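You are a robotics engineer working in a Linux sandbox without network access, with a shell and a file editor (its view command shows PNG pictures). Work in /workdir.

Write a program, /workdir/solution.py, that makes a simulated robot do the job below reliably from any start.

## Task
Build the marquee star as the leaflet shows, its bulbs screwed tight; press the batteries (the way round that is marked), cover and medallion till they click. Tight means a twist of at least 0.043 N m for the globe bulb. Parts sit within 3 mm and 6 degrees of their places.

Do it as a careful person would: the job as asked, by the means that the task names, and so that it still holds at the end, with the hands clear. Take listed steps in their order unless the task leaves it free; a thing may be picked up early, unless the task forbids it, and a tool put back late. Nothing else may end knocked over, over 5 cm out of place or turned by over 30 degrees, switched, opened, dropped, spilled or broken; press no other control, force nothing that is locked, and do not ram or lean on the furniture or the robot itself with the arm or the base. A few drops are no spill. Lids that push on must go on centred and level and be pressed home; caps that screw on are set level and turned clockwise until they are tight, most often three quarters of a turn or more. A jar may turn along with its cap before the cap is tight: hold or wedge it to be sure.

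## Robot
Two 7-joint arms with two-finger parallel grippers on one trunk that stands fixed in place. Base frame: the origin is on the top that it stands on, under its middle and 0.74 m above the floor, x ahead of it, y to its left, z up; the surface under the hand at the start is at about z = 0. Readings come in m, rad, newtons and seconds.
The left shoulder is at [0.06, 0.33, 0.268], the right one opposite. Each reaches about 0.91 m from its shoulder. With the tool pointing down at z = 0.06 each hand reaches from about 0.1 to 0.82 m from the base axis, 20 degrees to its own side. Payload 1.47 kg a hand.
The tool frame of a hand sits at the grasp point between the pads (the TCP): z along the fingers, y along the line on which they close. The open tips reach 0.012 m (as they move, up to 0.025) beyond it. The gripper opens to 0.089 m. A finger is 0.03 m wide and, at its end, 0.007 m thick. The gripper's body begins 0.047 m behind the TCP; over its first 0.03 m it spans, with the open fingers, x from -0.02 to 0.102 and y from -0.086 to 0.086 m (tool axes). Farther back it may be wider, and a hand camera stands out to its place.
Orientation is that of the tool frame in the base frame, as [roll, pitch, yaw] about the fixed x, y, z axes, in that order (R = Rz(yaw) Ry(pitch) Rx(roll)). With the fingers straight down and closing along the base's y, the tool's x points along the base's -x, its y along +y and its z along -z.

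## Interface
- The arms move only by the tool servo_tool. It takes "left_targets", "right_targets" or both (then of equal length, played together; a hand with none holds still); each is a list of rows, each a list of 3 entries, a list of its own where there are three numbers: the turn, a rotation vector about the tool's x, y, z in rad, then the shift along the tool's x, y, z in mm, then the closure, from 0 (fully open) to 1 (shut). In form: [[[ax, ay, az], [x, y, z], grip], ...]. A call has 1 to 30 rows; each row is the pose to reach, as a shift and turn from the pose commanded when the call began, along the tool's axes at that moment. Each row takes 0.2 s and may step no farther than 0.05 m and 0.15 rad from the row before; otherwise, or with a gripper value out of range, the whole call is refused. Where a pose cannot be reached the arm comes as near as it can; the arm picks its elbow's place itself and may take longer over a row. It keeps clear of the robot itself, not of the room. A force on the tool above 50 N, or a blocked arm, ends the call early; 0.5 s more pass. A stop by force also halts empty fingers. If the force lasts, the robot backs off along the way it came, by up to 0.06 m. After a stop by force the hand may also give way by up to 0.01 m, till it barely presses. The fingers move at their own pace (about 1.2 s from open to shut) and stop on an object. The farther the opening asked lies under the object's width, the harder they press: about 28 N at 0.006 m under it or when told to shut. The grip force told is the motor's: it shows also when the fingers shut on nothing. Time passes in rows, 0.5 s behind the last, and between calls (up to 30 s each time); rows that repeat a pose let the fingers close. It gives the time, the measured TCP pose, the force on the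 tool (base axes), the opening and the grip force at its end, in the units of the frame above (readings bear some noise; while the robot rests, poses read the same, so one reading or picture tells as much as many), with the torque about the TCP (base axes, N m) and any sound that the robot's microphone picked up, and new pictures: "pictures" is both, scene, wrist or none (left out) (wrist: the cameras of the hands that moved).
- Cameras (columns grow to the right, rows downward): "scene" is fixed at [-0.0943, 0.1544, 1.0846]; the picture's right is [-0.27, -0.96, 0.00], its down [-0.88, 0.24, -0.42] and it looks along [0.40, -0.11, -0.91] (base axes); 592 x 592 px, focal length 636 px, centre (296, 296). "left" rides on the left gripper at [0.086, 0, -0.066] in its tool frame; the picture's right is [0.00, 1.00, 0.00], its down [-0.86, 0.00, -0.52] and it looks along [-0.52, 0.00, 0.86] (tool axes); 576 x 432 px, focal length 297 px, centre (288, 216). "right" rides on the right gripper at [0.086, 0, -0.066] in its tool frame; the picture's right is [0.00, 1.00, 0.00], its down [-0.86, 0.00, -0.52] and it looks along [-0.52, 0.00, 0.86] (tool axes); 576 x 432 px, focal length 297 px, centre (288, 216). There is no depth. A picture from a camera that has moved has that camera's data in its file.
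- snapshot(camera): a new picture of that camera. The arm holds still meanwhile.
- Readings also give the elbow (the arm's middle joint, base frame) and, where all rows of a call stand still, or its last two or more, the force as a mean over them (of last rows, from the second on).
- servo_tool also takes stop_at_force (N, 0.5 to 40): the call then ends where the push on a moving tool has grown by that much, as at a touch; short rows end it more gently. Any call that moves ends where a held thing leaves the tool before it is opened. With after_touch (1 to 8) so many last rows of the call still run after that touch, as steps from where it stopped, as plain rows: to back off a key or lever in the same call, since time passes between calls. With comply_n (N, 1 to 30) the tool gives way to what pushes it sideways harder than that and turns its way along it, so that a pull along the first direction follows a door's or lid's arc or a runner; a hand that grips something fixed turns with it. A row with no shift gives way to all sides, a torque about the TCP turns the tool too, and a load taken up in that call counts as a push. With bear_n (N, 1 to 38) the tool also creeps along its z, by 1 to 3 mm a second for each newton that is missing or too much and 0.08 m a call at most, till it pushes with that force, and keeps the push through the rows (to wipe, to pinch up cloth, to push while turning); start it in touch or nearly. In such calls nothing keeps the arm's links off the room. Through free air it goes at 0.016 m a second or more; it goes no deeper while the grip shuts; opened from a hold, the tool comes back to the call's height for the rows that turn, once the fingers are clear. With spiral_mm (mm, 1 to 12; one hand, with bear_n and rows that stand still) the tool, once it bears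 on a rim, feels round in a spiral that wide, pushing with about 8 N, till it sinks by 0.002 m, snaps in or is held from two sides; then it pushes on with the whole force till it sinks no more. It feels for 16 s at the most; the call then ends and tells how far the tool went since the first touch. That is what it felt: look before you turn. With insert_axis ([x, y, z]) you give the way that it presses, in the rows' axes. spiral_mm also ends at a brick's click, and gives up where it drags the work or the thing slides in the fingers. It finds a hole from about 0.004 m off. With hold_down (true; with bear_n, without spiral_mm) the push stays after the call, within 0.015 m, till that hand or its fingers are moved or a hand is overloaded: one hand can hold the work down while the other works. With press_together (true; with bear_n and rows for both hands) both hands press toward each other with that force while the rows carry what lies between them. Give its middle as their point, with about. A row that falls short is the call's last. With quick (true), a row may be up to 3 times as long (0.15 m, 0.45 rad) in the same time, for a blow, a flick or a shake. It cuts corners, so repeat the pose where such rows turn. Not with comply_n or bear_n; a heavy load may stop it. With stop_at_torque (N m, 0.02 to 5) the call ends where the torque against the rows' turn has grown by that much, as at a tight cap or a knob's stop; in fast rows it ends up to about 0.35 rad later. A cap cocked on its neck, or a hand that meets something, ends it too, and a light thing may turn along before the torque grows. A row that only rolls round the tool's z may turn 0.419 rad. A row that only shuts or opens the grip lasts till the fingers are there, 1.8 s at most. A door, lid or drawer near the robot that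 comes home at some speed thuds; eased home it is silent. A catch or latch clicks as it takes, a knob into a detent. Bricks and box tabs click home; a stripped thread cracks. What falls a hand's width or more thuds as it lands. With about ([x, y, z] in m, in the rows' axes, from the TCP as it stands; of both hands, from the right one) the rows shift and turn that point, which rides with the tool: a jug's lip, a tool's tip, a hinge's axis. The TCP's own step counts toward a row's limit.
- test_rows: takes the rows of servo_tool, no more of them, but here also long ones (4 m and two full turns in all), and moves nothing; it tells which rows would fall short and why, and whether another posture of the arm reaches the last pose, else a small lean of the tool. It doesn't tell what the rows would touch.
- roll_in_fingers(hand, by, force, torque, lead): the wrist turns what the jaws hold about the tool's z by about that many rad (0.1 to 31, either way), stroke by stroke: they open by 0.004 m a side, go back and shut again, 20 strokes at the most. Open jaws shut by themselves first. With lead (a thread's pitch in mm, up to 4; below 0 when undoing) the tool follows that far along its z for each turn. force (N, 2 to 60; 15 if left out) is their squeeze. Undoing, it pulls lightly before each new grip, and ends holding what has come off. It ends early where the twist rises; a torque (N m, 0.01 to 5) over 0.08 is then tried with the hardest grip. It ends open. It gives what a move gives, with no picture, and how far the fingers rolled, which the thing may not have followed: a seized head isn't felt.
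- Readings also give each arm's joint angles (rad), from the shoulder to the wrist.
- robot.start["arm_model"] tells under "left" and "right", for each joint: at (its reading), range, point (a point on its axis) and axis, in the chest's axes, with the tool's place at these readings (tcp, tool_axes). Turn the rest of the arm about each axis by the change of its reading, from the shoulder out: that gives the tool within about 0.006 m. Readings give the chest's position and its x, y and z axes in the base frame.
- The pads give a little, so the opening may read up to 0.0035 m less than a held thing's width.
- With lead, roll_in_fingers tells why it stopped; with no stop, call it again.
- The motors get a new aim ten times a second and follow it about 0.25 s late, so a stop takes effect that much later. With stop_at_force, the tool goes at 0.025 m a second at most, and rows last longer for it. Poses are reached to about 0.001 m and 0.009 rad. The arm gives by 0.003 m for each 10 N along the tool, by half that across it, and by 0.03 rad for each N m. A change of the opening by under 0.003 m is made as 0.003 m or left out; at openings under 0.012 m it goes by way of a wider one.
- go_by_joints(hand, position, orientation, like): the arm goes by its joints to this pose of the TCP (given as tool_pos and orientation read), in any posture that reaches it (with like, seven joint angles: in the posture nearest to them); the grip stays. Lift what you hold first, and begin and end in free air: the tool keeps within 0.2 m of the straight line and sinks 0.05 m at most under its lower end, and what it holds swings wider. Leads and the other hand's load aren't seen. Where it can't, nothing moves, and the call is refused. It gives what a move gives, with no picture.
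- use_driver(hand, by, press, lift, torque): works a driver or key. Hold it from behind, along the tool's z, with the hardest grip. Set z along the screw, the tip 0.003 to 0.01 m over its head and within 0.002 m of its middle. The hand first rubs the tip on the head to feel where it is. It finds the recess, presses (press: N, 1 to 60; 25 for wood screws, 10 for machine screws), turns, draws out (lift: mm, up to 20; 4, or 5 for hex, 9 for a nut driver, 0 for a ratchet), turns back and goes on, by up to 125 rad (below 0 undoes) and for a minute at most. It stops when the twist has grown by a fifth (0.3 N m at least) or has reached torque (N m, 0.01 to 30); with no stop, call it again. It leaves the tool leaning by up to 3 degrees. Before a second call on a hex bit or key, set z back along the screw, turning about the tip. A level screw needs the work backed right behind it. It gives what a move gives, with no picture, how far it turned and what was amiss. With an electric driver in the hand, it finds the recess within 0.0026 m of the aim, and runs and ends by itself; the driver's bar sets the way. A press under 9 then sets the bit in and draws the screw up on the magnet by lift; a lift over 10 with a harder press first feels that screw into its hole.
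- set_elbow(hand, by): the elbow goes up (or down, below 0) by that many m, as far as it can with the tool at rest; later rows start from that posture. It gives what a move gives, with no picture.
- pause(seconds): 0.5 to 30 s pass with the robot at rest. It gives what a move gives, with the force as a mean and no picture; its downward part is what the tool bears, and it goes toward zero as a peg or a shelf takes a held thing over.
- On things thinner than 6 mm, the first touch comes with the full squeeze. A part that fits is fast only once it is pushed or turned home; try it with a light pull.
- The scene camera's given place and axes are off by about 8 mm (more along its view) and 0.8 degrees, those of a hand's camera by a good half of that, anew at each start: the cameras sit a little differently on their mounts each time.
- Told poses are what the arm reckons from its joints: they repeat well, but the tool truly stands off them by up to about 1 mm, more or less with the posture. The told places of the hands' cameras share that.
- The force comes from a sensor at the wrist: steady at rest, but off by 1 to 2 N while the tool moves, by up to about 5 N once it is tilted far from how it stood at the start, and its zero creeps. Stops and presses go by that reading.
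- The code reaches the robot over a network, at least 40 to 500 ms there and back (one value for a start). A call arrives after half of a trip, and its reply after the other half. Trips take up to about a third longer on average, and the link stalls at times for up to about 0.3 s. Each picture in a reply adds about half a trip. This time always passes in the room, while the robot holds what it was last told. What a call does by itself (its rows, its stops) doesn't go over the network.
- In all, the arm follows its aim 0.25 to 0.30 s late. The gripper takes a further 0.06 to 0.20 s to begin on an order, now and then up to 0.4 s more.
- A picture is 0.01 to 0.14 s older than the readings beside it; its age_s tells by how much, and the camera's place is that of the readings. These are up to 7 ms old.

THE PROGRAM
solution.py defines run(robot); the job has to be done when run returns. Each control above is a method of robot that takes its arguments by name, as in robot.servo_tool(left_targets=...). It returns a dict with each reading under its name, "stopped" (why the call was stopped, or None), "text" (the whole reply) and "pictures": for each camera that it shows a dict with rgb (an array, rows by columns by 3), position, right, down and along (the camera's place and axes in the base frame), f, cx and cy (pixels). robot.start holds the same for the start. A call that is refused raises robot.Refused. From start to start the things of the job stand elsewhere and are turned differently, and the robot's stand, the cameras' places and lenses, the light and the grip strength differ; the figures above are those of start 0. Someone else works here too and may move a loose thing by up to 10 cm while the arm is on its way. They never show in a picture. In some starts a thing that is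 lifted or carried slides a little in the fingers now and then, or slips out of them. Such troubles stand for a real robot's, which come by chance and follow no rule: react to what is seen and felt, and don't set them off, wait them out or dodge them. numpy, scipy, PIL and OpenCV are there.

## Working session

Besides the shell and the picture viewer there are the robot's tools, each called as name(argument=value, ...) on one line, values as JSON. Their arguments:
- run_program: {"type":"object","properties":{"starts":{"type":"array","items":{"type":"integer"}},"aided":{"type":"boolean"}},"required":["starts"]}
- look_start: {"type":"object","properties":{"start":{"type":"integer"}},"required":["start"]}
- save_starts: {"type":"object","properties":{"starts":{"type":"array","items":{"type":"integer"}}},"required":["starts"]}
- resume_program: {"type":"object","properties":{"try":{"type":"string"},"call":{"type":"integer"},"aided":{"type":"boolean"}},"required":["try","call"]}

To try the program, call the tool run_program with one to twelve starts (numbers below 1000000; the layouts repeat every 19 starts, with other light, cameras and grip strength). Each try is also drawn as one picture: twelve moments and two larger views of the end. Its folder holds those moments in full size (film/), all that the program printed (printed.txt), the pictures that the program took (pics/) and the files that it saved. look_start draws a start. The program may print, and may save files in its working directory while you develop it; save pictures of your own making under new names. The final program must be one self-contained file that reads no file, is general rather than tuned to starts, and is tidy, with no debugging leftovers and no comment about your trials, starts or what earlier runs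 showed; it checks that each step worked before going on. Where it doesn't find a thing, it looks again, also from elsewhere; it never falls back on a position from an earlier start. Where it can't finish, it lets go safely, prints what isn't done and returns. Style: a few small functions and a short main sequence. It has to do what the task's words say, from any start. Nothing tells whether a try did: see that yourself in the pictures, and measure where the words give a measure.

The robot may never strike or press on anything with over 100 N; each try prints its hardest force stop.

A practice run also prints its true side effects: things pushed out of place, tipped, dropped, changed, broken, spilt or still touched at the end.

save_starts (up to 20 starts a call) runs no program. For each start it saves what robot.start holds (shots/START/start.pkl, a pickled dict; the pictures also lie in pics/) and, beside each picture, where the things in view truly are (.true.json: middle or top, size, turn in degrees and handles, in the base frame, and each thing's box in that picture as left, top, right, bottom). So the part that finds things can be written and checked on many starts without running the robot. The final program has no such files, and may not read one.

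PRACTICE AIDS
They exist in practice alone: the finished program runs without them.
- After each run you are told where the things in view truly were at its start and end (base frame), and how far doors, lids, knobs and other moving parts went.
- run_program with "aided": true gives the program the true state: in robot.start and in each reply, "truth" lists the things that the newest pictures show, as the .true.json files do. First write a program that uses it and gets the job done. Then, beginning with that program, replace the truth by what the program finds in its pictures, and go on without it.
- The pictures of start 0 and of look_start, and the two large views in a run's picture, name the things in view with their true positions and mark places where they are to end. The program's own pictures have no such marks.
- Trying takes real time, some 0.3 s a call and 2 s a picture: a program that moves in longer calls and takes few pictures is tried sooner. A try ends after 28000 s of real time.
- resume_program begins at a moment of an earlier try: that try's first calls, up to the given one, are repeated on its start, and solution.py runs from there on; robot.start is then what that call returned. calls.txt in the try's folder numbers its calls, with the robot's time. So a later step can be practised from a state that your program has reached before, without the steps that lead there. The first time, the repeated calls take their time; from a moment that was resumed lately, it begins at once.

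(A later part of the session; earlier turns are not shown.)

View /workdir/tmp/m.png

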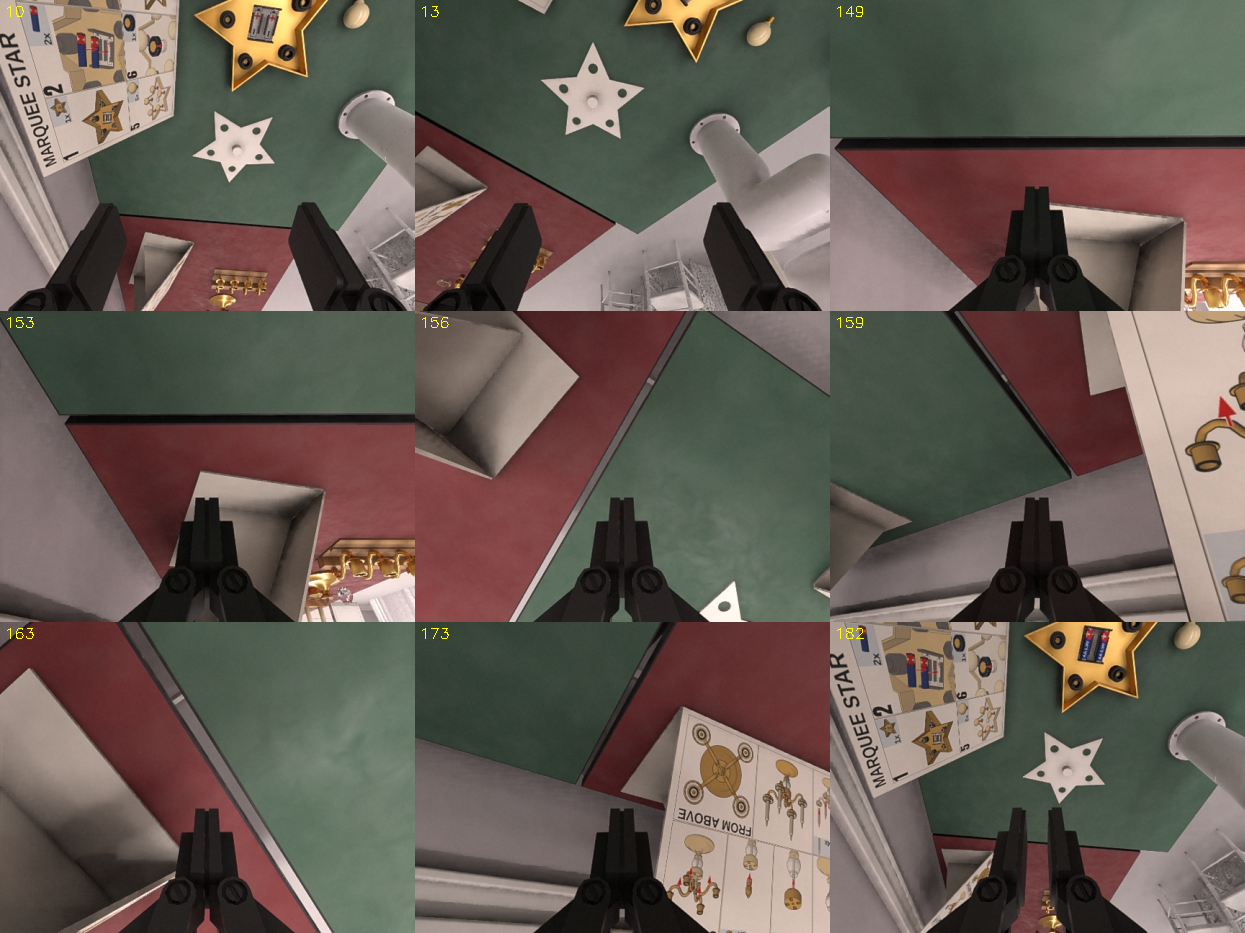

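```bash
cd /workdir && wc -l src/*.py && md5sum solution.py tmp/final_a.py && cat src/a_geometry.py src/b_arm.py src/c_parts.py
```

```text
  137 src/a_geometry.py
  214 src/b_arm.py
  212 src/c_parts.py
  236 src/d_vision.py
  193 src/e_plan.py
  258 src/f_world.py
  241 src/g_handling.py
  198 src/h_job.py
 1689 total
2d090dee852bae3634aaeb651dcc98e9  solution.py
2d090dee852bae3634aaeb651dcc98e9  tmp/final_a.py
"""Builds the marquee star: batteries, cover, face, five bulbs, medallion.

Lengths are in metres and angles in radians. A pose is a 4 x 4 matrix; most functions take stacks of them.
"""
from contextlib import suppress
from dataclasses import dataclass, field, replace
from itertools import islice, product

import cv2
import numpy as np
from numpy.linalg import inv, norm
from scipy import ndimage
from scipy.spatial import ConvexHull, KDTree
from scipy.spatial.distance import cdist
from scipy.spatial.transform import Rotation


class Setback(Exception):
    """A step did not work out; it may be tried again."""


# ---------------------------------------------------------------- geometry

def vectors(x=0.0, y=0.0, z=0.0):
    return np.stack(np.broadcast_arrays(x, y, z), -1).astype(float)


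def frame(position=(0, 0, 0), rotvec=(0, 0, 0)):
    position, rotvec = np.broadcast_arrays(np.asarray(position, float), np.asarray(rotvec, float))
    pose = np.zeros(position.shape[:-1] + (4, 4))
    pose[..., :3, :3] = Rotation.from_rotvec(np.array(rotvec).reshape(-1, 3)).as_matrix().reshape(pose[..., :3, :3].shape)
    pose[..., :3, 3] = position
    pose[..., 3, 3] = 1
    return pose


def shift(x=0.0, y=0.0, z=0.0):
    return frame(vectors(x, y, z))


def turn(x=0.0, y=0.0, z=0.0):
    return frame(rotvec=vectors(x, y, z))


def spot(pose):
    return pose[..., :3, 3]


def rotvec(pose):
    return Rotation.from_matrix(pose[..., :3, :3]).as_rotvec()


def heading(pose):
    return np.arctan2(pose[..., 1, 0], pose[..., 0, 0])


def slant(pose):
    """How far the pose's z is from pointing straight down."""
    return np.arccos(np.clip(-pose[..., 2, 2], -1, 1))


def apply(pose, points):
    return points @ np.swapaxes(pose[..., :3, :3], -1, -2) + pose[..., None, :3, 3]


def combine(*stacks):
    """Every product of one pose from each stack."""
    poses = np.eye(4)[None]
    for stack in stacks:
        poses = (poses[:, None] @ np.reshape(stack, (-1, 4, 4))).reshape(-1, 4, 4)
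    return poses


def between(start, goal, count):
    """Poses at even steps on the straight way to the goal."""
    step, parts = inv(start) @ goal, np.arange(1, count + 1)[:, None] / count
    return start @ frame(parts * spot(step), parts * rotvec(step))


def apart(pose, others, lever=0.03):
    """The distance between poses, with a turn counted at the end of a lever."""
    step = inv(pose) @ others
    return np.hypot(norm(spot(step), axis=-1), lever * norm(rotvec(step), axis=-1))


def unit(vector):
    return vector / np.maximum(norm(vector, axis=-1, keepdims=True), 1e-12)


def aimed(pose, direction):
    """The pose, turned the shortest way until its z has that direction."""
    local = direction @ pose[:3, :3]
    return pose @ frame(rotvec=unit(np.cross((0, 0, 1), local)) * np.arccos(np.clip(local[2], -1, 1)))


def level(pose, height):
    return shift(*spot(pose)[:2], height) @ turn(z=heading(pose))


def around(count):
    return np.arange(count) * 2 * np.pi / count


def ring(radius, z, count=24):
    return vectors(radius * np.cos(around(count)), radius * np.sin(around(count)), z)


def star(outer, inner, z):
    return ring(np.array([outer, inner] * 5), z, 10)


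def rectangle(half_x, half_y, z):
    return vectors(half_x * np.array([1, -1, -1, 1]), half_y * np.array([1, 1, -1, -1]), z)


def grid(x, y, z):
    return vectors(*np.meshgrid(x, y, z)).reshape(-1, 3)


def sheet(half_x, half_y, z, step=0.006):
    return grid(*(np.linspace(-half, half, int(2 * half / step) + 2) for half in (half_x, half_y)), z)


def sides(corners, step):
    """Points along a closed polygon, and its direction at each."""
    points, directions = [], []
    for start, end in zip(corners, np.roll(corners, -1, 0)):
        count = max(1, round(norm(end - start) / step))
        points.append(start + np.outer((np.arange(count) + 0.5) / count, end - start))
        directions.append(np.tile(unit(end - start), (count, 1)))
    return np.vstack(points), np.vstack(directions)


def spheres(points, radius=0.0):
    return np.c_[points, np.broadcast_to(radius, len(points))]


# ---------------------------------------------------------------- the robot

FULL_OPENING = 0.0887
DOWN = turn(y=np.pi)
CAMERA = frame((0.086, 0, -0.066), (0, -0.541, 0))
PARKED = np.array([0.45, 0.0, 0, 0.8, 0, 1.2, 0])
IN_FRONT = np.array([0.3, -0.2, 0, 2.0, 0, 1.35, 0])
LINK_RADII = np.array([.06, .06, .06, .06, .065, .065, .065, .07, .065, .06, .06, .06, .052, .055, .05, .06, .06])
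UPPER_ARM = 6     # so many of these belong to the shoulder and the upper arm
POST = np.vstack([spheres(np.vstack([ring(0.035, 0.02, 12), ring(0.02, 0.065, 8)]) - (0.01, 0, 0), 0.025),
                  spheres(sheet(0.097, 0.02, 0.098, 0.01) - (0.028, 0, 0), 0.009),
                  spheres(np.linspace((-0.015, 0, 0.12), (-0.17, 0, 0.85), 26), 0.035)])


def fingertip(opening):
    """How far the fingertips reach beyond the TCP; the fingers swing on a parallelogram."""
    return np.sqrt(0.055 ** 2 - (opening / 2 - 0.0089) ** 2) - 0.0297


def hand_boxes(opening):
    """The hand as boxes (lowest corner, highest corner) on its +y side; it is symmetric."""
    tip, pad = fingertip(opening), opening / 2
    return np.array([[(-.016, pad, tip - .02), (.016, pad + .008, tip)],
                     [(-.016, pad, tip - .036), (.016, pad + .014, tip - .02)],
                     [(-.018, pad, tip - .049), (.018, pad + .025, tip - .036)],
                     [(-.02, pad, tip - .1), (.02, pad + .04, tip - .049)],
                     [(-.03, -.055, -.077), (.04, .055, -.047)],
                     [(-.045, -.06, -.15), (.045, .06, -.077)],
                     [(0, -.025, -.105), (.105, .025, -.047)]])


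def corners(boxes):
    both = np.concatenate([boxes, boxes * (1, -1, 1)])
    return np.array([grid(*box.T) for box in both])


class Chain:
    """Kinematics of one arm."""

    def __init__(self, model, chest):
        self.zero = np.array(model["at"])
        self.limits = np.array(model["range"])
        self.points = apply(chest, np.array(model["point"]))
        self.axes = unit(np.array(model["axis"])) @ chest[:3, :3].T
        self.crosses = np.cross(np.eye(3), self.axes[:, None])
        self.tool = chest @ frame(model["tcp"], Rotation.from_matrix(np.array(model["tool_axes"]).T).as_rotvec())
        self.shoulder, self.roll_sense = self.points[0], np.sign(self.axes[6] @ self.tool[:3, 2])

    def forward(self, joints):
        """Tool poses, and a point on and the axis of each joint."""
        angles, poses = (joints - self.zero)[..., None, None], np.tile(np.eye(4), (len(joints), 7, 1, 1))
        bends = np.sin(angles) * self.crosses + (1 - np.cos(angles)) * (self.crosses @ self.crosses)
        poses[..., :3, :3] += bends
        poses[..., :3, 3:] = -bends @ self.points[..., None]
        for index in range(1, 7):
            poses[:, index] = poses[:, index - 1] @ poses[:, index]
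        points, axes = ((poses[..., :3, :3] @ rays[..., None])[..., 0] for rays in (self.points, self.axes))
        return poses[:, 6] @ self.tool, points + spot(poses), axes

    def solve(self, poses, seeds):
        """Joint angles near the seeds, and whether they reach the poses."""
        joints, low, high = seeds.copy(), self.limits[:, 0] + 0.06, self.limits[:, 1] - 0.06
        low[3], high[3] = 0.55, 3.07
        for damping in np.geomspace(3e-3, 1e-5, 22):
            tool, points, axes = self.forward(joints)
            error = np.c_[spot(poses) - spot(tool), 0.3 * (poses[:, :3, 2] - tool[:, :3, 2])]
            if abs(error).max(initial=0) < 1e-5:
                break
            jacobian = np.concatenate([np.cross(axes, spot(tool)[:, None] - points),
                                       0.3 * np.cross(axes, tool[:, None, :3, 2])], -1)
            square = jacobian.transpose(0, 2, 1) @ jacobian + damping * np.eye(6)
            step = (jacobian @ np.linalg.solve(square, error[..., None]))[..., 0]
            joints = np.clip(joints + step / np.maximum(1, abs(step).max(1, keepdims=True) / 0.5), low, high)
        roll = heading(inv(tool) @ poses) * self.roll_sense
        joints[:, 6] = (joints[:, 6] + roll + np.pi) % (2 * np.pi) - np.pi
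        return joints, (norm(error, axis=1) < 1e-3) & (abs(joints[:, 6]) < high[6])

    def seeds(self, poses, swivel, flip):
        """First guesses, with the elbow swung aside and the wrist flipped by those angles."""
        wrist = spot(poses @ shift(z=-0.25)) - self.shoulder
        joints = np.tile([swivel, -0.3, -swivel, 2.1, flip, 0.9 * np.cos(flip), 0], (len(poses), 1))
        joints[:, 0] += self.axes[0, 2] * np.arctan2(wrist[:, 1], wrist[:, 0])
        return joints

    def strain(self, joints):
        """A cost for postures that are near a joint's end, straight at the elbow or the wrist, or low at the elbow."""
        room = np.minimum(joints - self.limits[:, 0], self.limits[:, 1] - joints)
        room[:, 3] = np.minimum(room[:, 3], joints[:, 3] - 0.55)
        room[:, 5] = np.minimum(room[:, 5], np.maximum(0.12, 0.12 + 0.6 * joints[:, 5]))
        drop = 0.3 - (self.forward(joints)[1][:, 3, 2] - self.shoulder[2])
        return (np.maximum(0, 1 - room / 0.4) ** 2).sum(1) + 0.1 * joints[:, 2] ** 2 + 0.06 * joints[:, 4] ** 2 + drop

    def links(self, joints):
        """Centres of the spheres (LINK_RADII) that hold the shoulder's bulge, the links and the elbow's sides."""
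        tool, points, axes = self.forward(joints)
        knots = np.stack([points[:, 0], points[:, 3], points[:, 5], spot(tool @ shift(z=-0.25)), points[:, 6]], 1)
        place = np.array([0, .25, .5, .75, 1, 1.2, 1.4, 1.6, 1.8, 2, 3, 4, 3.6])
        line = np.maximum(0, 1 - abs(place[:, None] - np.arange(5))) @ knots
        bulge = line[:, :2] + 0.055 * self.axes[0, 2] * axes[:, 1:2]
        return np.concatenate([bulge, line, points[:, 3:4] + np.array([[-0.075], [0.075]]) * axes[:, 3:4]], 1)


class Arm:
    """One arm: its commands and its latest readings."""

    def __init__(self, robot, name):
        self.robot, self.name = robot, name
        chest = frame(robot.start["chest position"],
                      Rotation.from_matrix(np.array(robot.start["chest axes"]).T).as_rotvec())
        self.chain = Chain(robot.start["arm_model"][name], chest)
        column = np.linspace(self.chain.shoulder * (1, 1, 0), self.chain.shoulder, 9)
        self.pedestal = np.vstack([spheres(column, 0.055), spheres(ring(0.06, 0, 16) + column[0], 0.012)])
        self.mount, self.doubt = np.eye(4), 0.008
        self.load, self.gripped, self.hold = None, None, None
        self.barred, self.clicked = [], False
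        self.read(robot.start)
        self.aim, self.opening = self.pose, self.width

    def read(self, reply):
        self.reply = reply
        self.pose = frame(reply[self.name + "_tool_pos"],
                          Rotation.from_euler("xyz", reply[self.name + "_orientation"]).as_rotvec())
        self.joints = np.array(reply[self.name + "_joint angles"])
        self.width = reply[self.name + "_gripper_width"]
        self.force, self.twist = np.array(reply[self.name + "_wrist_force"]), reply[self.name + "_wrist_torque"][2]
        self.clicked |= "snap" in str(reply.get("heard"))

    def body(self, joints):
        hand = apply(self.chain.forward(joints[None])[0][0], vectors(z=(-0.13, -0.08, -0.03)))
        return np.vstack([self.pedestal, spheres(self.chain.links(joints[None])[0], LINK_RADII), spheres(hand, 0.1)])

    def rows(self, poses):
        closure = float(np.clip(1 - self.opening / FULL_OPENING, 0, 1))
        return {self.name + "_targets": [[list(rotvec(step)), list(spot(step) * 1000), closure]
                                         for step in inv(self.aim) @ poses]}

    def can_follow(self, poses):
        return "fall short" not in self.robot.test_rows(**self.rows(poses))["text"]

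    def is_at(self, poses):
        return apart(self.aim, poses, 0.06) < 0.012

    def shuns(self, poses):
        """Whether the poses are like one that the arm could not get to."""
        return np.any([apart(barred, poses, 0.1) < 0.03 for barred in self.barred], 0)

    def play(self, poses, **options):
        """Plays one row for each pose; returns why the rows were stopped, if they were."""
        self.read(self.robot.servo_tool(**self.rows(poses), **options))
        way = np.vstack([between(start, goal, 10) for start, goal in zip([self.aim, *poses], poses)])
        if "bear_n" in options:
            way = way @ shift(z=spot(inv(way[-1]) @ self.pose)[2])
        self.aim = way[apart(self.pose, way, 0.1).argmin()] if self.reply["stopped"] else way[-1]
        if apart(self.aim, self.pose, 0.15) > 0.005:
            self.aim = self.pose
        return self.reply["stopped"]

    def move(self, goal, pace=0.025, **options):
        step = inv(self.aim) @ goal
        count = max(norm(spot(step)) / pace, norm(rotvec(step)) / 0.12)
        return self.play(between(self.aim, goal, int(np.clip(np.ceil(count), 1, 30))), **options)

    def reach(self, goal, **options):
        for _ in range(2):
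            if self.move(goal, **options):
                break
            if apart(goal, self.pose) < 0.004:
                return
            self.aim = self.pose
        raise Setback(f"the {self.name} hand did not get there: {self.reply['stopped']}")

    def rise(self, height):
        """Goes straight up out of a touch, after which the commanded pose is known only roughly."""
        stopped = self.move(shift(z=height) @ self.aim)
        self.aim = self.pose
        if stopped:
            raise Setback(f"the {self.name} hand is caught: {stopped}")

    def set_opening(self, opening):
        if opening != self.opening:
            self.opening = opening
            self.play(self.aim[None])

    def swing(self, joints):
        """Goes to the posture by the joints; returns whether the robot found a way."""
        goal = self.chain.forward(joints[None])[0][0]
        try:
            self.read(self.robot.go_by_joints(hand=self.name, position=list(spot(goal)), like=list(joints),
                                              orientation=list(Rotation.from_matrix(goal[:3, :3]).as_euler("xyz"))))
        except self.robot.Refused:
            return False
        self.aim = self.pose if self.reply["stopped"] else goal
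        if self.reply["stopped"]:
            raise Setback(f"the {self.name} arm was stopped: {self.reply['stopped']}")
        return True

    def trace(self, joints):
        """Takes the tool in rows along the way to the posture; returns whether that could be done."""
        way = self.chain.forward(np.linspace(self.joints, joints, 181)[1:])[0]
        if not self.can_follow(way[5::6]):
            return False
        if any(self.play(rows, stop_at_force=8) for rows in np.split(way, 6)):
            raise Setback(f"the {self.name} arm was stopped: {self.reply['stopped']}")
        return True

    def holds(self):
        """Whether the thing that was picked up is still between the fingers."""
        return self.load is not None and self.width > 0.004

    def check_load(self):
        if not self.holds():
            raise Setback(f"the {self.load.kind.name} has left the fingers")


# ---------------------------------------------------------------- the parts

@dataclass(eq=False)
class Kind:
    name: str
    solid: np.ndarray        # spheres that fill it
    probes: list             # (colour, whether it should show, points) groups that tell it; the first is its middle
    step: float              # how finely to search for it
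    turns: np.ndarray        # the headings to try in a search
    edges: object = None     # gives (points, directions, colour that is stronger inside) groups for an eye point
    twins: np.ndarray = field(default_factory=lambda: np.eye(4)[None])  # turns that leave its outline as it is
    marks: tuple = ()        # probes that tell the twins apart
    badge: tuple = ()        # a colour and its points, by which the mounted part marks the shell
    height: float = 0.0      # of its origin over what it rests on
    width: float = 0.0       # where it is gripped
    tips: float = 0.0        # how high the fingertips end there, in its own frame
    leeway: tuple = ()       # by how much a grip may be shifted along the tool's x and z and turned about them


RED, BLUE, YELLOW = np.array([(1, 0, 0), (0, 0, 1), (0, 0.65, -1)])
FIFTHS = turn(z=around(5))
SOCKETS = ring(0.072, 0, 5)
HOLES = np.array([(-.0665, .03, 0), (0, .03, 0), (.0665, .03, 0), (-.0333, -.03, 0), (.0333, -.03, 0)])
STANDS = frame(HOLES + (0, 0, 0.046), (0, np.pi, 0))
GLOBE = 0.02


def copies(points, places):
    return (points + places[:, None]).reshape(-1, 3)


def circle(radius, z, places=np.zeros((1, 3)), count=24):
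    """Edge points of level circles; a negative radius makes holes."""
    return copies(ring(abs(radius), z, count), places), np.tile(np.cross((0, 0, radius), ring(1, 0, count)), (len(places), 1))


def silhouette(points, eye, step=0.003):
    """The outline of the convex hull of the points as it is seen from the eye."""
    sight = unit(points.mean(0) - eye)
    across = unit(np.cross(sight, (0.3, 0.5, 0.1)))
    rays = (points - eye) / ((points - eye) @ sight)[:, None]
    return sides(points[ConvexHull(rays @ np.c_[across, np.cross(across, sight)]).vertices], step)


def shell_edges(eye):
    return [(*sides(star(0.1345, 0.0677, 0.042), 0.006), RED)]


def face_edges(eye):
    return [(*sides(star(0.125, 0.063, 0.0025), 0.006), BLUE), (*circle(-0.011, 0.0025, SOCKETS, 12), BLUE)]


def holder_edges(eye):
    return [(*sides(rectangle(0.095, 0.055, 0.019), 0.008), RED), (*circle(-0.0065, 0.019, HOLES, 12), RED)]


def cover_edges(eye):
    foot, along = sides(rectangle(0.029, 0.029, 0), 0.002)
    shown = (abs(foot[:, 1]) > 0.0285) & (eye[1] * np.sign(foot[:, 1]) > 0.06)
    return [(*sides(rectangle(0.0286, 0.0286, 0.016), 0.002), None), (foot[shown], along[shown], None)]


def medallion_edges(eye):
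    points, along = circle(1, 0, count=40)
    facing = points @ unit(eye)
    return [(points[shown] * radius + (0, 0, z), along[shown], inside) for radius, z, shown, inside
            in ((0.0207, 0, facing > 0.2, None), (0.0207, 0.0192, facing < 2, None), (0.0107, 0.0235, facing < 0.15, RED))]


def battery_edges(eye):
    bands = [apply(turn(y=np.pi / 2), ring(0.007, x)) for x in (-0.025, 0.0238, 0.0095)]
    groups = [(*silhouette(np.vstack(bands[:2]), eye), None)]
    for band in bands:
        outward = band * (0, 1, 1)
        shown = (unit(outward) * unit(eye - band)).sum(1) > 0.25
        groups.append((band[shown], np.cross((1, 0, 0), outward[shown]), None))
    return groups


def globe_edges(eye):
    sight, sine = unit(eye), GLOBE / norm(eye)
    across = unit(np.cross(sight, (0.3, 0.5, 0.1)))
    limb = GLOBE * ring(np.sqrt(1 - sine ** 2), sine, 96) @ np.array([across, np.cross(sight, across), sight])
    limb = limb[limb[:, 2] < 0.016]
    return [(limb, np.cross(sight, limb), None)]


def stem_edges(eye):
    stem, along = silhouette(np.vstack([ring(0.0054, 0.024), ring(0.0054, 0.0368), ring(0.003, 0.04)]), eye, 0.001)
    shown = beside_globe(stem, eye) & (stem[:, 2] > 0.0255)
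    return [(stem[shown], along[shown], YELLOW)]


def bulb_edges(eye):
    return globe_edges(eye) + stem_edges(eye)


def beside_globe(points, eye):
    """Whether points, given from the globe's middle, are not behind it."""
    return (norm(np.cross(unit(points - eye), eye), axis=-1) > GLOBE + 0.001) | (points @ eye > 0)


def leaflet_plane(across, up):
    points = grid(0, across, up)
    return points + vectors(x=0.55 * points[:, 2])


LEAFLET = Kind(
    "leaflet",
    spheres(np.vstack([leaflet_plane(np.linspace(-.205, .205, 29), np.linspace(.005, .26, 20)),
                       grid(np.linspace(0.01, 0.19, 13), (-0.205, 0.205), 0),
                       grid(0.19, (-0.205, 0.205), np.linspace(0, 0.05, 5))]), 0.008),
    [("table", False, leaflet_plane((-0.02, 0.02), (0.02, 0.05))),
     ("white", True, leaflet_plane(np.linspace(-0.2, 0.2, 9), 0.007)),
     ("white", True, leaflet_plane((-0.203, 0.203), np.linspace(0.02, 0.25, 5))),
     ("table", False, leaflet_plane(np.linspace(-0.18, 0.18, 4), (0.05, 0.15, 0.24))),
     ("table", True, grid(-0.012, np.linspace(-0.2, 0.2, 9), 0)),
     ("table", True, leaflet_plane((-0.225, 0.225), (0.0, 0.015)))],
    0.014, around(72))
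SHELL = Kind(
    "shell",
    spheres(np.vstack([*(sides(star(0.133, 0.0665, z), 0.005)[0] for z in (0.041, 0.027, 0.013)),
                       star(0.1335, 0.066, 0.041), copies(ring(0.0085, 0.035, 10), SOCKETS),
                       copies(ring(0.0135, 0.027, 14), SOCKETS),
                       grid(np.linspace(-0.025, 0.025, 11), (-0.0277, 0.0277), 0.0203)]), 0.001),
    [("table", False, ring(0.05, 0.03, 10)),
     ("gold", True, sides(star(0.1305, 0.066, 0.042), 0.03)[0]),
     ("table", False, ring(0.12, 0.042, 5)),
     ("table", True, sides(star(0.155, 0.08, 0.042), 0.03)[0])],
    0.012, around(50)[:10], shell_edges, FIFTHS,
    marks=(("red", True, grid((-0.015, 0.015), (-0.0145, -0.012, -0.0095), 0.007)),))
FACE = Kind(
    "face",
    spheres(np.vstack([*(sides(star(0.125 * part, 0.063 * part, 0.002), 0.007)[0] for part in np.linspace(0.3, 1, 8)),
                       star(0.125, 0.063, 0.002), ring(0.013, 0.019, 12)])),
    [("white", True, ring(0.035, 0.003, 8)),
     ("white", True, sides(star(0.112, 0.056, 0.003), 0.04)[0]),
     ("white", False, sides(star(0.14, 0.071, 0.003), 0.04)[0]),
     ("white", False, copies(ring(0.005, 0.002, 3), SOCKETS))],
    0.01, around(50)[:10], face_edges, FIFTHS, width=0.026, tips=0.005, leeway=(0.005, 0.003, 0, 0.26))
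HOLDER = Kind(
    "holder", spheres(sheet(0.095, 0.055, 0.019)),
    [("wood", True, ring(0.018, 0.019, 6)),
     ("wood", True, sides(rectangle(0.089, 0.049, 0.019), 0.03)[0]),
     ("wood", False, sides(rectangle(0.106, 0.066, 0.012), 0.03)[0])],
    0.008, around(48)[:24], holder_edges, turn(z=around(2)),
    marks=(("wood", False, copies(ring(0.003, 0.019, 3), HOLES)),))
REST = Kind(
    "battery rest", spheres(sheet(0.035, 0.04, 0.004)),
    [("table", False, ring(0.02, 0.004, 6)),
     ("wood", True, grid((-.028, -.014, 0, .014, .028), (-.036, -.005, .005, .036), .004)),
     ("table", True, sides(rectangle(0.042, 0.047, 0.002), 0.02)[0])],
    0.007, around(24)[:12])
BATTERY = Kind(
    "battery", spheres(vectors(x=np.linspace(-0.018, 0.018, 7)), 0.007),
    [("blue", True, ring(0.003, 0.003, 4)),
     ("blue", True, grid(np.linspace(-0.021, 0.005, 5), (-0.0045, 0, 0.0045), 0.002)),
     ("red", True, grid((0.012, 0.021), (-0.0045, 0.0045), 0.002)),
     ("blue", False, sides(rectangle(0.031, 0.011, 0), 0.01)[0])],
    0.003, around(36), battery_edges, badge=("red", grid((0.012, 0.021), (-0.0045, 0.0045), -0.002)),
    height=0.007, width=0.0138, tips=-0.0045, leeway=(0.003, 0.002, 0.22, 0))
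COVER = Kind(
    "cover", spheres(np.vstack([sheet(0.029, 0.029, 0.016), sides(rectangle(0.029, 0.029, 0), 0.006)[0]])),
    [("dark", True, ring(0.015, 0.016, 6)),
     ("dark", True, sides(rectangle(0.025, 0.025, 0.016), 0.01)[0]),
     ("dark", True, rectangle(0.026, 0.026, 0.016)),
     ("dark", False, sides(rectangle(0.037, 0.037, 0.01), 0.012)[0])],
    0.005, around(32)[:8], cover_edges, turn(z=around(4)), width=0.0577, tips=0.005, leeway=(0.012, 0.003, 0, 0))
MEDALLION = Kind(
    "medallion", spheres(np.vstack([*(ring(0.021, z) for z in (0, 0.01, 0.02)), ring(0.011, 0.024, 12)])),
    [("blue", True, ring(0.017, 0.02, 12)),
     ("warm", True, ring(0.0075, 0.0235, 8)),
     ("blue", False, ring(0.031, 0.012, 12))],
    0.004, around(1), medallion_edges, width=0.0413, tips=0.005, leeway=(0.006, 0.005, 0, 0.26))
BULB = Kind(
    "bulb", spheres(vectors(z=(0, 0.021, 0.028, 0.035)), (GLOBE, 0.008, 0.006, 0.006)),
    [("cream", True, ring(0.008, 0, 6)),
     ("cream", True, ring(0.016, 0, 12)),
     ("cream", False, ring(0.027, 0, 16))],
    0.005, around(1), bulb_edges, height=GLOBE, width=0.0393, tips=-0.01, leeway=(0.007, 0.004, 0.3, 0.4))
GLOBE_ALONE, STEM_ALONE = replace(BULB, edges=globe_edges), replace(BULB, edges=stem_edges)

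# Where the parts lie in the shell before they are pressed or screwed home, in the order of the leaflet.
SEATS = {BATTERY: shift(x=(-0.015, 0.015), z=0.018) @ turn(z=-np.pi / 2),
         COVER: shift(z=(0.0102,)) @ turn(z=np.pi / 2),
         FACE: shift(z=(0.028,)),
         BULB: frame(SOCKETS + (0, 0, 0.0655), (0, np.pi, 0)),
         MEDALLION: shift(z=(0.033,))}


class Thing:
    """A thing in the room, with the parts that have been mounted on it."""

    def __init__(self, kind, pose):
        self.kind, self.pose = kind, pose
        self.shape, self.marks, self.parts = kind.solid, list(kind.marks), []

    def solid(self):
        return spheres(apply(self.pose, self.shape[:, :3]), self.shape[:, 3])

    def has_left(self, pose):
        return abs(self.solid() - Thing(self.kind, pose).solid()).max() > 0.005

    def mount(self, kind, seat):
        self.parts.append((kind, seat))
        self.shape = np.vstack([self.shape, Thing(kind, seat).solid()])
        self.marks = [(kind.badge[0], True, apply(seat, kind.badge[1])) for seat in self.seats(kind) if kind.badge]

    def seats(self, kind):
        return [seat for mounted, seat in self.parts if mounted is kind]
```

```bash
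cd /workdir && cat src/d_vision.py
```

```text
# ---------------------------------------------------------------- seeing

def ramp(value, off, on):
    return np.clip((value - off) / (on - off), 0, 1)


def balanced(rgb):
    """The picture, scaled so that the green table top has one fixed colour."""
    image = rgb.astype(np.float32) + 4
    pixels = cv2.blur(image, (5, 5))[::4, ::4].reshape(-1, 3)
    green = (pixels[:, 1] > 1.12 * pixels[:, 0]) & (pixels[:, 1] > 1.05 * pixels[:, 2]) & (pixels[:, 1] > 33)
    table = np.median(pixels[green], 0) if green.mean() > 0.01 else np.float32((70, 91, 77))
    return image / table * np.float32((0.77, 1, 0.85))


def colours(image):
    """How light each pixel is, and how well it matches each named colour, from 0 to 1."""
    red, green, blue = cv2.split(cv2.GaussianBlur(image, (0, 0), 0.7))
    u, v, light = np.log(red / green), np.log(blue / green), np.maximum(red, green)
    pale = ramp(u, -0.13, -0.06) * ramp(u, 0.17, 0.12)
    return {"light": light,
            "table": ramp(u, -0.1, -0.17) * ramp(v, 0.05, -0.03) * ramp(v, -0.5, -0.35),
            "white": pale * ramp(v, -0.18, -0.11) * ramp(v, 0.15, 0.08) * ramp(light, 1.0, 1.4),
            "cream": pale * ramp(v, -0.5, -0.38) * ramp(v, -0.07, -0.14) * ramp(light, 0.7, 1.0),
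            "wood": ramp(u, 0.1, 0.16) * ramp(v, -0.62, -0.5) * ramp(v, -0.1, -0.18) * ramp(light, 0.95, 1.25),
            "gold": ramp(u, -0.1, 0.02) * ramp(v, -0.33, -0.5),
            "brass": ramp(v, -0.15, -1.3),
            "warm": ramp(u, -0.02, 0.06) * ramp(v, -0.1, -0.25),
            "dark": ramp(u, -0.15, -0.07) * ramp(v, -0.25, -0.12) * ramp(v, 0.2, 0.1) * ramp(light, 1.2, 0.95),
            "blue": ramp(v, 0.04, 0.13) * ramp(u, 0.4, 0.25) * ramp(light, 1.6, 1.25),
            "red": ramp(u, 0.35, 0.6) * ramp(v, -0.45, -0.25)}


class View:
    """A hand camera's picture, with the pixels that the robot itself or the leaflet covers."""

    def __init__(self, picture, arm):
        axes = np.array([picture["right"], picture["down"], picture["along"]]).T
        self.told = frame(picture["position"], Rotation.from_matrix(axes).as_rotvec())
        self.arm, self.tool = arm, arm.pose
        self.focal, self.centre = picture["f"], np.array([picture["cx"], picture["cy"]]) - 0.5
        self.image = balanced(picture["rgb"])
        self.colours = colours(self.image)
        self.open = np.zeros(self.image.shape[:2], np.uint8)
        self.open[2:-2, 2:-2] = 1
        fingers = hand_boxes(arm.width)[:4] + arm.doubt * np.array([[-1], [1]])
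        for box in corners(fingers):
            self.hide(apply(self.tool, box))

    @property
    def camera(self):
        return self.told @ self.arm.mount

    def pixels(self, local):
        """Where points that are given in the camera's frame lie in the picture."""
        return local[..., :2] / np.maximum(local[..., 2:], 0.005) * self.focal + self.centre

    def hide(self, points):
        outline = cv2.convexHull(self.pixels(apply(inv(self.camera), points)).clip(-9e3, 9e3).astype(np.int32))
        cv2.fillConvexPoly(self.open, outline, 0)

    def hide_spheres(self, balls):
        local = apply(inv(self.camera), balls[:, :3])
        for centre, pixel, radius in zip(local, self.pixels(local), balls[:, 3]):
            if centre[2] > radius + 0.01 and abs(pixel).max() < 2000:
                size = self.focal * radius / centre[2] * (norm(centre) / centre[2]) ** 0.5
                cv2.circle(self.open, (round(pixel[0]), round(pixel[1])), round(size), 0, -1)

    def index(self, pixels):
        height, width = self.open.shape
        return np.clip(pixels[..., 1] + 0.5, 0, height - 1).astype(int), np.clip(pixels[..., 0] + 0.5, 0, width - 1).astype(int)

    def probe(self, colour, points):
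        """The colour's strength at points of the room, and the weight of each: 0 where it can't be seen."""
        local = (points - spot(self.camera)) @ self.camera[:3, :3]
        index = self.index(self.pixels(local))
        return self.colours[colour][index], self.open[index] * (0.2 / np.maximum(local[..., 2], 0.1)) ** 2

    def edges(self, kind, pose, reach):
        """Finds a model's edges (posed in the camera's frame): model points, pixels found and edge normals."""
        found, steps = [], np.arange(-reach - 2, reach + 2.1, 0.5)
        for points, directions, inside in kind.edges(spot(inv(pose))):
            pixels = self.pixels(apply(pose, points))
            along = unit(self.pixels(apply(pose, points + 1e-4 * unit(directions))) - pixels)
            normals = np.c_[-along[:, 1], along[:, 0]]
            strips = (pixels[:, None, None] + normals[:, None, None] * steps[:, None]
                      + along[:, None, None] * np.array([-1, 0, 1])[:, None, None])
            profiles = np.stack([ndimage.map_coordinates(channel, [strips[..., 1], strips[..., 0]], order=1).mean(1)
                                 for channel in cv2.split(self.image)], -1)
            slopes = -2 * ndimage.gaussian_filter1d(profiles, 1.2, axis=1, order=1)
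            strength = norm(slopes, axis=2) / 1.7 if inside is None else slopes @ inside
            rows, peak = np.arange(len(points)), (strength * np.exp(-(steps / reach) ** 2 / 2))[:, 3:-3].argmax(1) + 3
            peak = peak + (strength[rows, peak + 1] > strength[rows, peak]) - (strength[rows, peak - 1] > strength[rows, peak])
            before, top, after = (strength[rows, peak + k] for k in (-1, 0, 1))
            offsets = steps[peak] + 0.25 * np.clip((before - after) / np.minimum(before - 2 * top + after, -1e-6), -1, 1)
            edge = pixels + normals * offsets[:, None]
            shown = (self.open[self.index(pixels)] & self.open[self.index(edge)]) > 0
            edge[(top < 0.035) | (top < before) | (top < after)] = np.nan
            found.append((points[shown], edge[shown], normals[shown]))
        return [np.vstack(part) for part in zip(*found)]


HEIGHTS = np.linspace(-1, 1, 10000)
DIRECTIONS = vectors(*np.sqrt(1 - HEIGHTS ** 2) * [f(2.39996 * np.arange(10000)) for f in (np.cos, np.sin)], HEIGHTS)


def share(views, colour, points):
    """The colour's strength at the points over all views; 0.5 where no view shows them."""
    strength, weight = np.swapaxes([view.probe(colour, points) for view in views], 0, 1)
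    return ((strength * weight).sum(0) + 0.005) / (weight.sum(0) + 0.01)


def likeness(views, probes, poses):
    """How well the pictures match the probes at each pose, from 0 to 1."""
    total = 1.0
    for colour, present, points in probes:
        strength = share(views, colour, apply(poses, points)).mean(-1)
        total = total * (0.05 + 0.95 * (strength if present else 1 - strength))
    return total ** (1 / len(probes))


def nudged(pose, axes, change):
    """The pose after shifts and turns (six numbers) along the given axes, about its own origin."""
    pivot = frame(spot(pose), rotvec(axes))
    return pivot @ frame(change[..., :3], change[..., 3:6]) @ inv(pivot) @ pose


def settle(views, probes, pose, spread, axes=np.eye(4)):
    """Climbs to the nearby pose that matches the probes best; returns it and its likeness."""
    random, spread = np.random.default_rng(0), np.asarray(spread, float)
    middle, width = np.zeros(6), np.ones(6)
    for _ in range(6):
        trials = np.vstack([middle, middle + width * random.normal(size=(300, 6))]) * (spread > 0)
        scores = likeness(views, probes, nudged(pose, axes, trials * spread))
        best = trials[np.argsort(0.004 * (trials ** 2).sum(1) - scores)[:30]]
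        middle, width = best.mean(0), best.std(0) + 0.03
    pose = nudged(pose, axes, middle * spread)
    return pose, likeness(views, probes, pose)


def search(views, kind, places, count=1, taken=()):
    """The best poses of a kind of thing over the places, apart from each other and the taken spots, with their likeness."""
    middle = likeness(views, kind.probes[:1], frame(places))
    poses = combine(frame(places[np.argsort(-middle)[:np.clip((middle > 0.55).sum(), 1, 2500)]]), turn(z=kind.turns))
    scores = np.concatenate([likeness(views, kind.probes, part) for part in np.array_split(poses, len(poses) // 4000 + 1)])
    spread = (kind.step, kind.step, 0, 0, 0, np.diff(kind.turns).max(initial=0) / 2)
    found = []
    while len(found) < count + 2 and scores.max() > 0.3:
        start = poses[scores.argmax()]
        pose, score = settle(views, kind.probes, start, spread)
        if all(norm(spot(pose) - other) > 0.025 for other in (*taken, *(spot(other) for other, _ in found))):
            found.append((pose, score))
        scores[cdist(spot(poses), [spot(start), spot(pose)]).min(1) < 0.02] = 0
    return sorted(found, key=lambda entry: -entry[1])


def fit_edges(views, kind, posed, spread, reaches):
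    """Finds the unknowns for which the model, posed(unknowns) in each camera's frame, lies on the edges.

    Returns them and the share of the edge points in sight that agree.
    """
    spread = np.asarray(spread, float)
    unknowns = np.zeros(len(spread))
    for reach in reaches:
        found = [view.edges(kind, pose, reach) for view, pose in zip(views, posed(unknowns * spread))]

        def misses(values):
            return np.nan_to_num(np.concatenate([((view.pixels(apply(pose, points)) - pixels) * normals).sum(1)
                                                 for view, pose, (points, pixels, normals)
                                                 in zip(views, posed(values * spread), found)]), nan=99)

        miss = misses(unknowns)
        slopes = np.array([misses(unknowns + 0.01 * step) - miss for step in np.eye(len(spread))]).T / 0.01
        step = np.zeros(len(spread))
        for _ in range(5):
            weighted = slopes.T / (1 + ((miss + slopes @ step) / (0.25 * reach)) ** 2) ** 2 / 0.7 ** 2
            step = -np.linalg.solve(weighted @ slopes + np.eye(len(spread)), weighted @ miss + unknowns)
        unknowns = unknowns + step
    return unknowns * spread, (abs(misses(unknowns)) < 1).sum() / max(len(miss), 25)


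def refine(views, kind, pose, spread, axes=np.eye(4), reaches=(7, 5, 3, 2, 2)):
    change, support = fit_edges(views, kind, lambda change: [inv(view.camera) @ nudged(pose, axes, change) for view in views],
                                spread, reaches)
    return nudged(pose, axes, change), support


def pointing(position, direction):
    """A bulb's pose: z along its stem, y level."""
    return frame(position) @ turn(z=np.arctan2(direction[1], direction[0])) @ turn(y=np.arccos(np.clip(direction[2], -1, 1)))


def open_ends(views, pose):
    """Positive if the cover's x runs through its open ends: only a skirt is much darker at its foot than the table."""
    evidence = 0.0
    for side, sign in zip(pose @ turn(z=around(4)), (1, -1, 1, -1)):
        lines = apply(side @ shift(z=(-0.004, 0.0035, 0.01)), grid(0.029, np.linspace(-0.02, 0.02, 21), 0))
        for view in views:
            facing = unit(spot(view.camera) - lines[1, 10]) @ side[:3, 0]
            light, weight = view.probe("light", lines)
            dip = np.log(light[1] ** 2 / light[0] / light[2])
            evidence += sign * max(0, facing - 0.2) * ((dip + 0.45) * weight.min(0)).mean()
    return evidence


def trim_stem(views, pose):
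    return refine(views, BULB, pose, (0.0005, 0.0005, 0.0005, 0.05, 0.05, 0), pose, (6, 4, 3, 2))[0]


def find_stem(views, pose, directions, bias):
    """The bulb's pose with its stem along the direction in which the pictures best show a brass outline."""
    depths = np.r_[np.tile(np.linspace(0.026, 0.034, 6), 2), [0.035] * 7][:, None]
    angles = np.r_[[-1] * 6, [1] * 6, np.linspace(-0.75, 0.75, 7)][:, None] * np.pi / 2
    axis, total, weights = directions[:, None] * depths, 0.0, 0.01
    for view in views:
        eye = spot(view.camera) - spot(pose)
        sight = unit(eye - axis)
        side = unit(np.cross(directions[:, None], sight))
        outward = np.cos(angles) * np.cross(sight, side) + np.sin(angles) * side
        gap = max(0.001, 1.5 * norm(eye) / view.focal)
        inner, weight = view.probe("brass", spot(pose) + axis + (0.0054 - gap) * outward)
        outer, _ = view.probe("brass", spot(pose) + axis + (0.0054 + gap) * outward)
        shown = beside_globe(axis + 0.0054 * outward, eye)
        total = total + ((np.minimum(inner - outer, 0.5) - 0.05) * weight * shown).mean(1)
        weights += weight.max()
    return trim_stem(views, aimed(pose, directions[np.argmax(total / weights + bias)]))


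def held_stem(view, pose):
    """The pose of a bulb in the fingers: as expected, unless its stem shows better in another direction."""
    near = DIRECTIONS[DIRECTIONS @ pose[:3, 2] > 0.6]
    found = find_stem([view], pose, near, -0.25 * norm(near - pose[:3, 2], axis=1))
    before, now = (refine([view], STEM_ALONE, guess, (0, 0, 0, 0.05, 0.05, 0), guess, (6, 4, 3, 2))[1] for guess in (pose, found))
    return found if now > before + 0.05 else trim_stem([view], pose)
```

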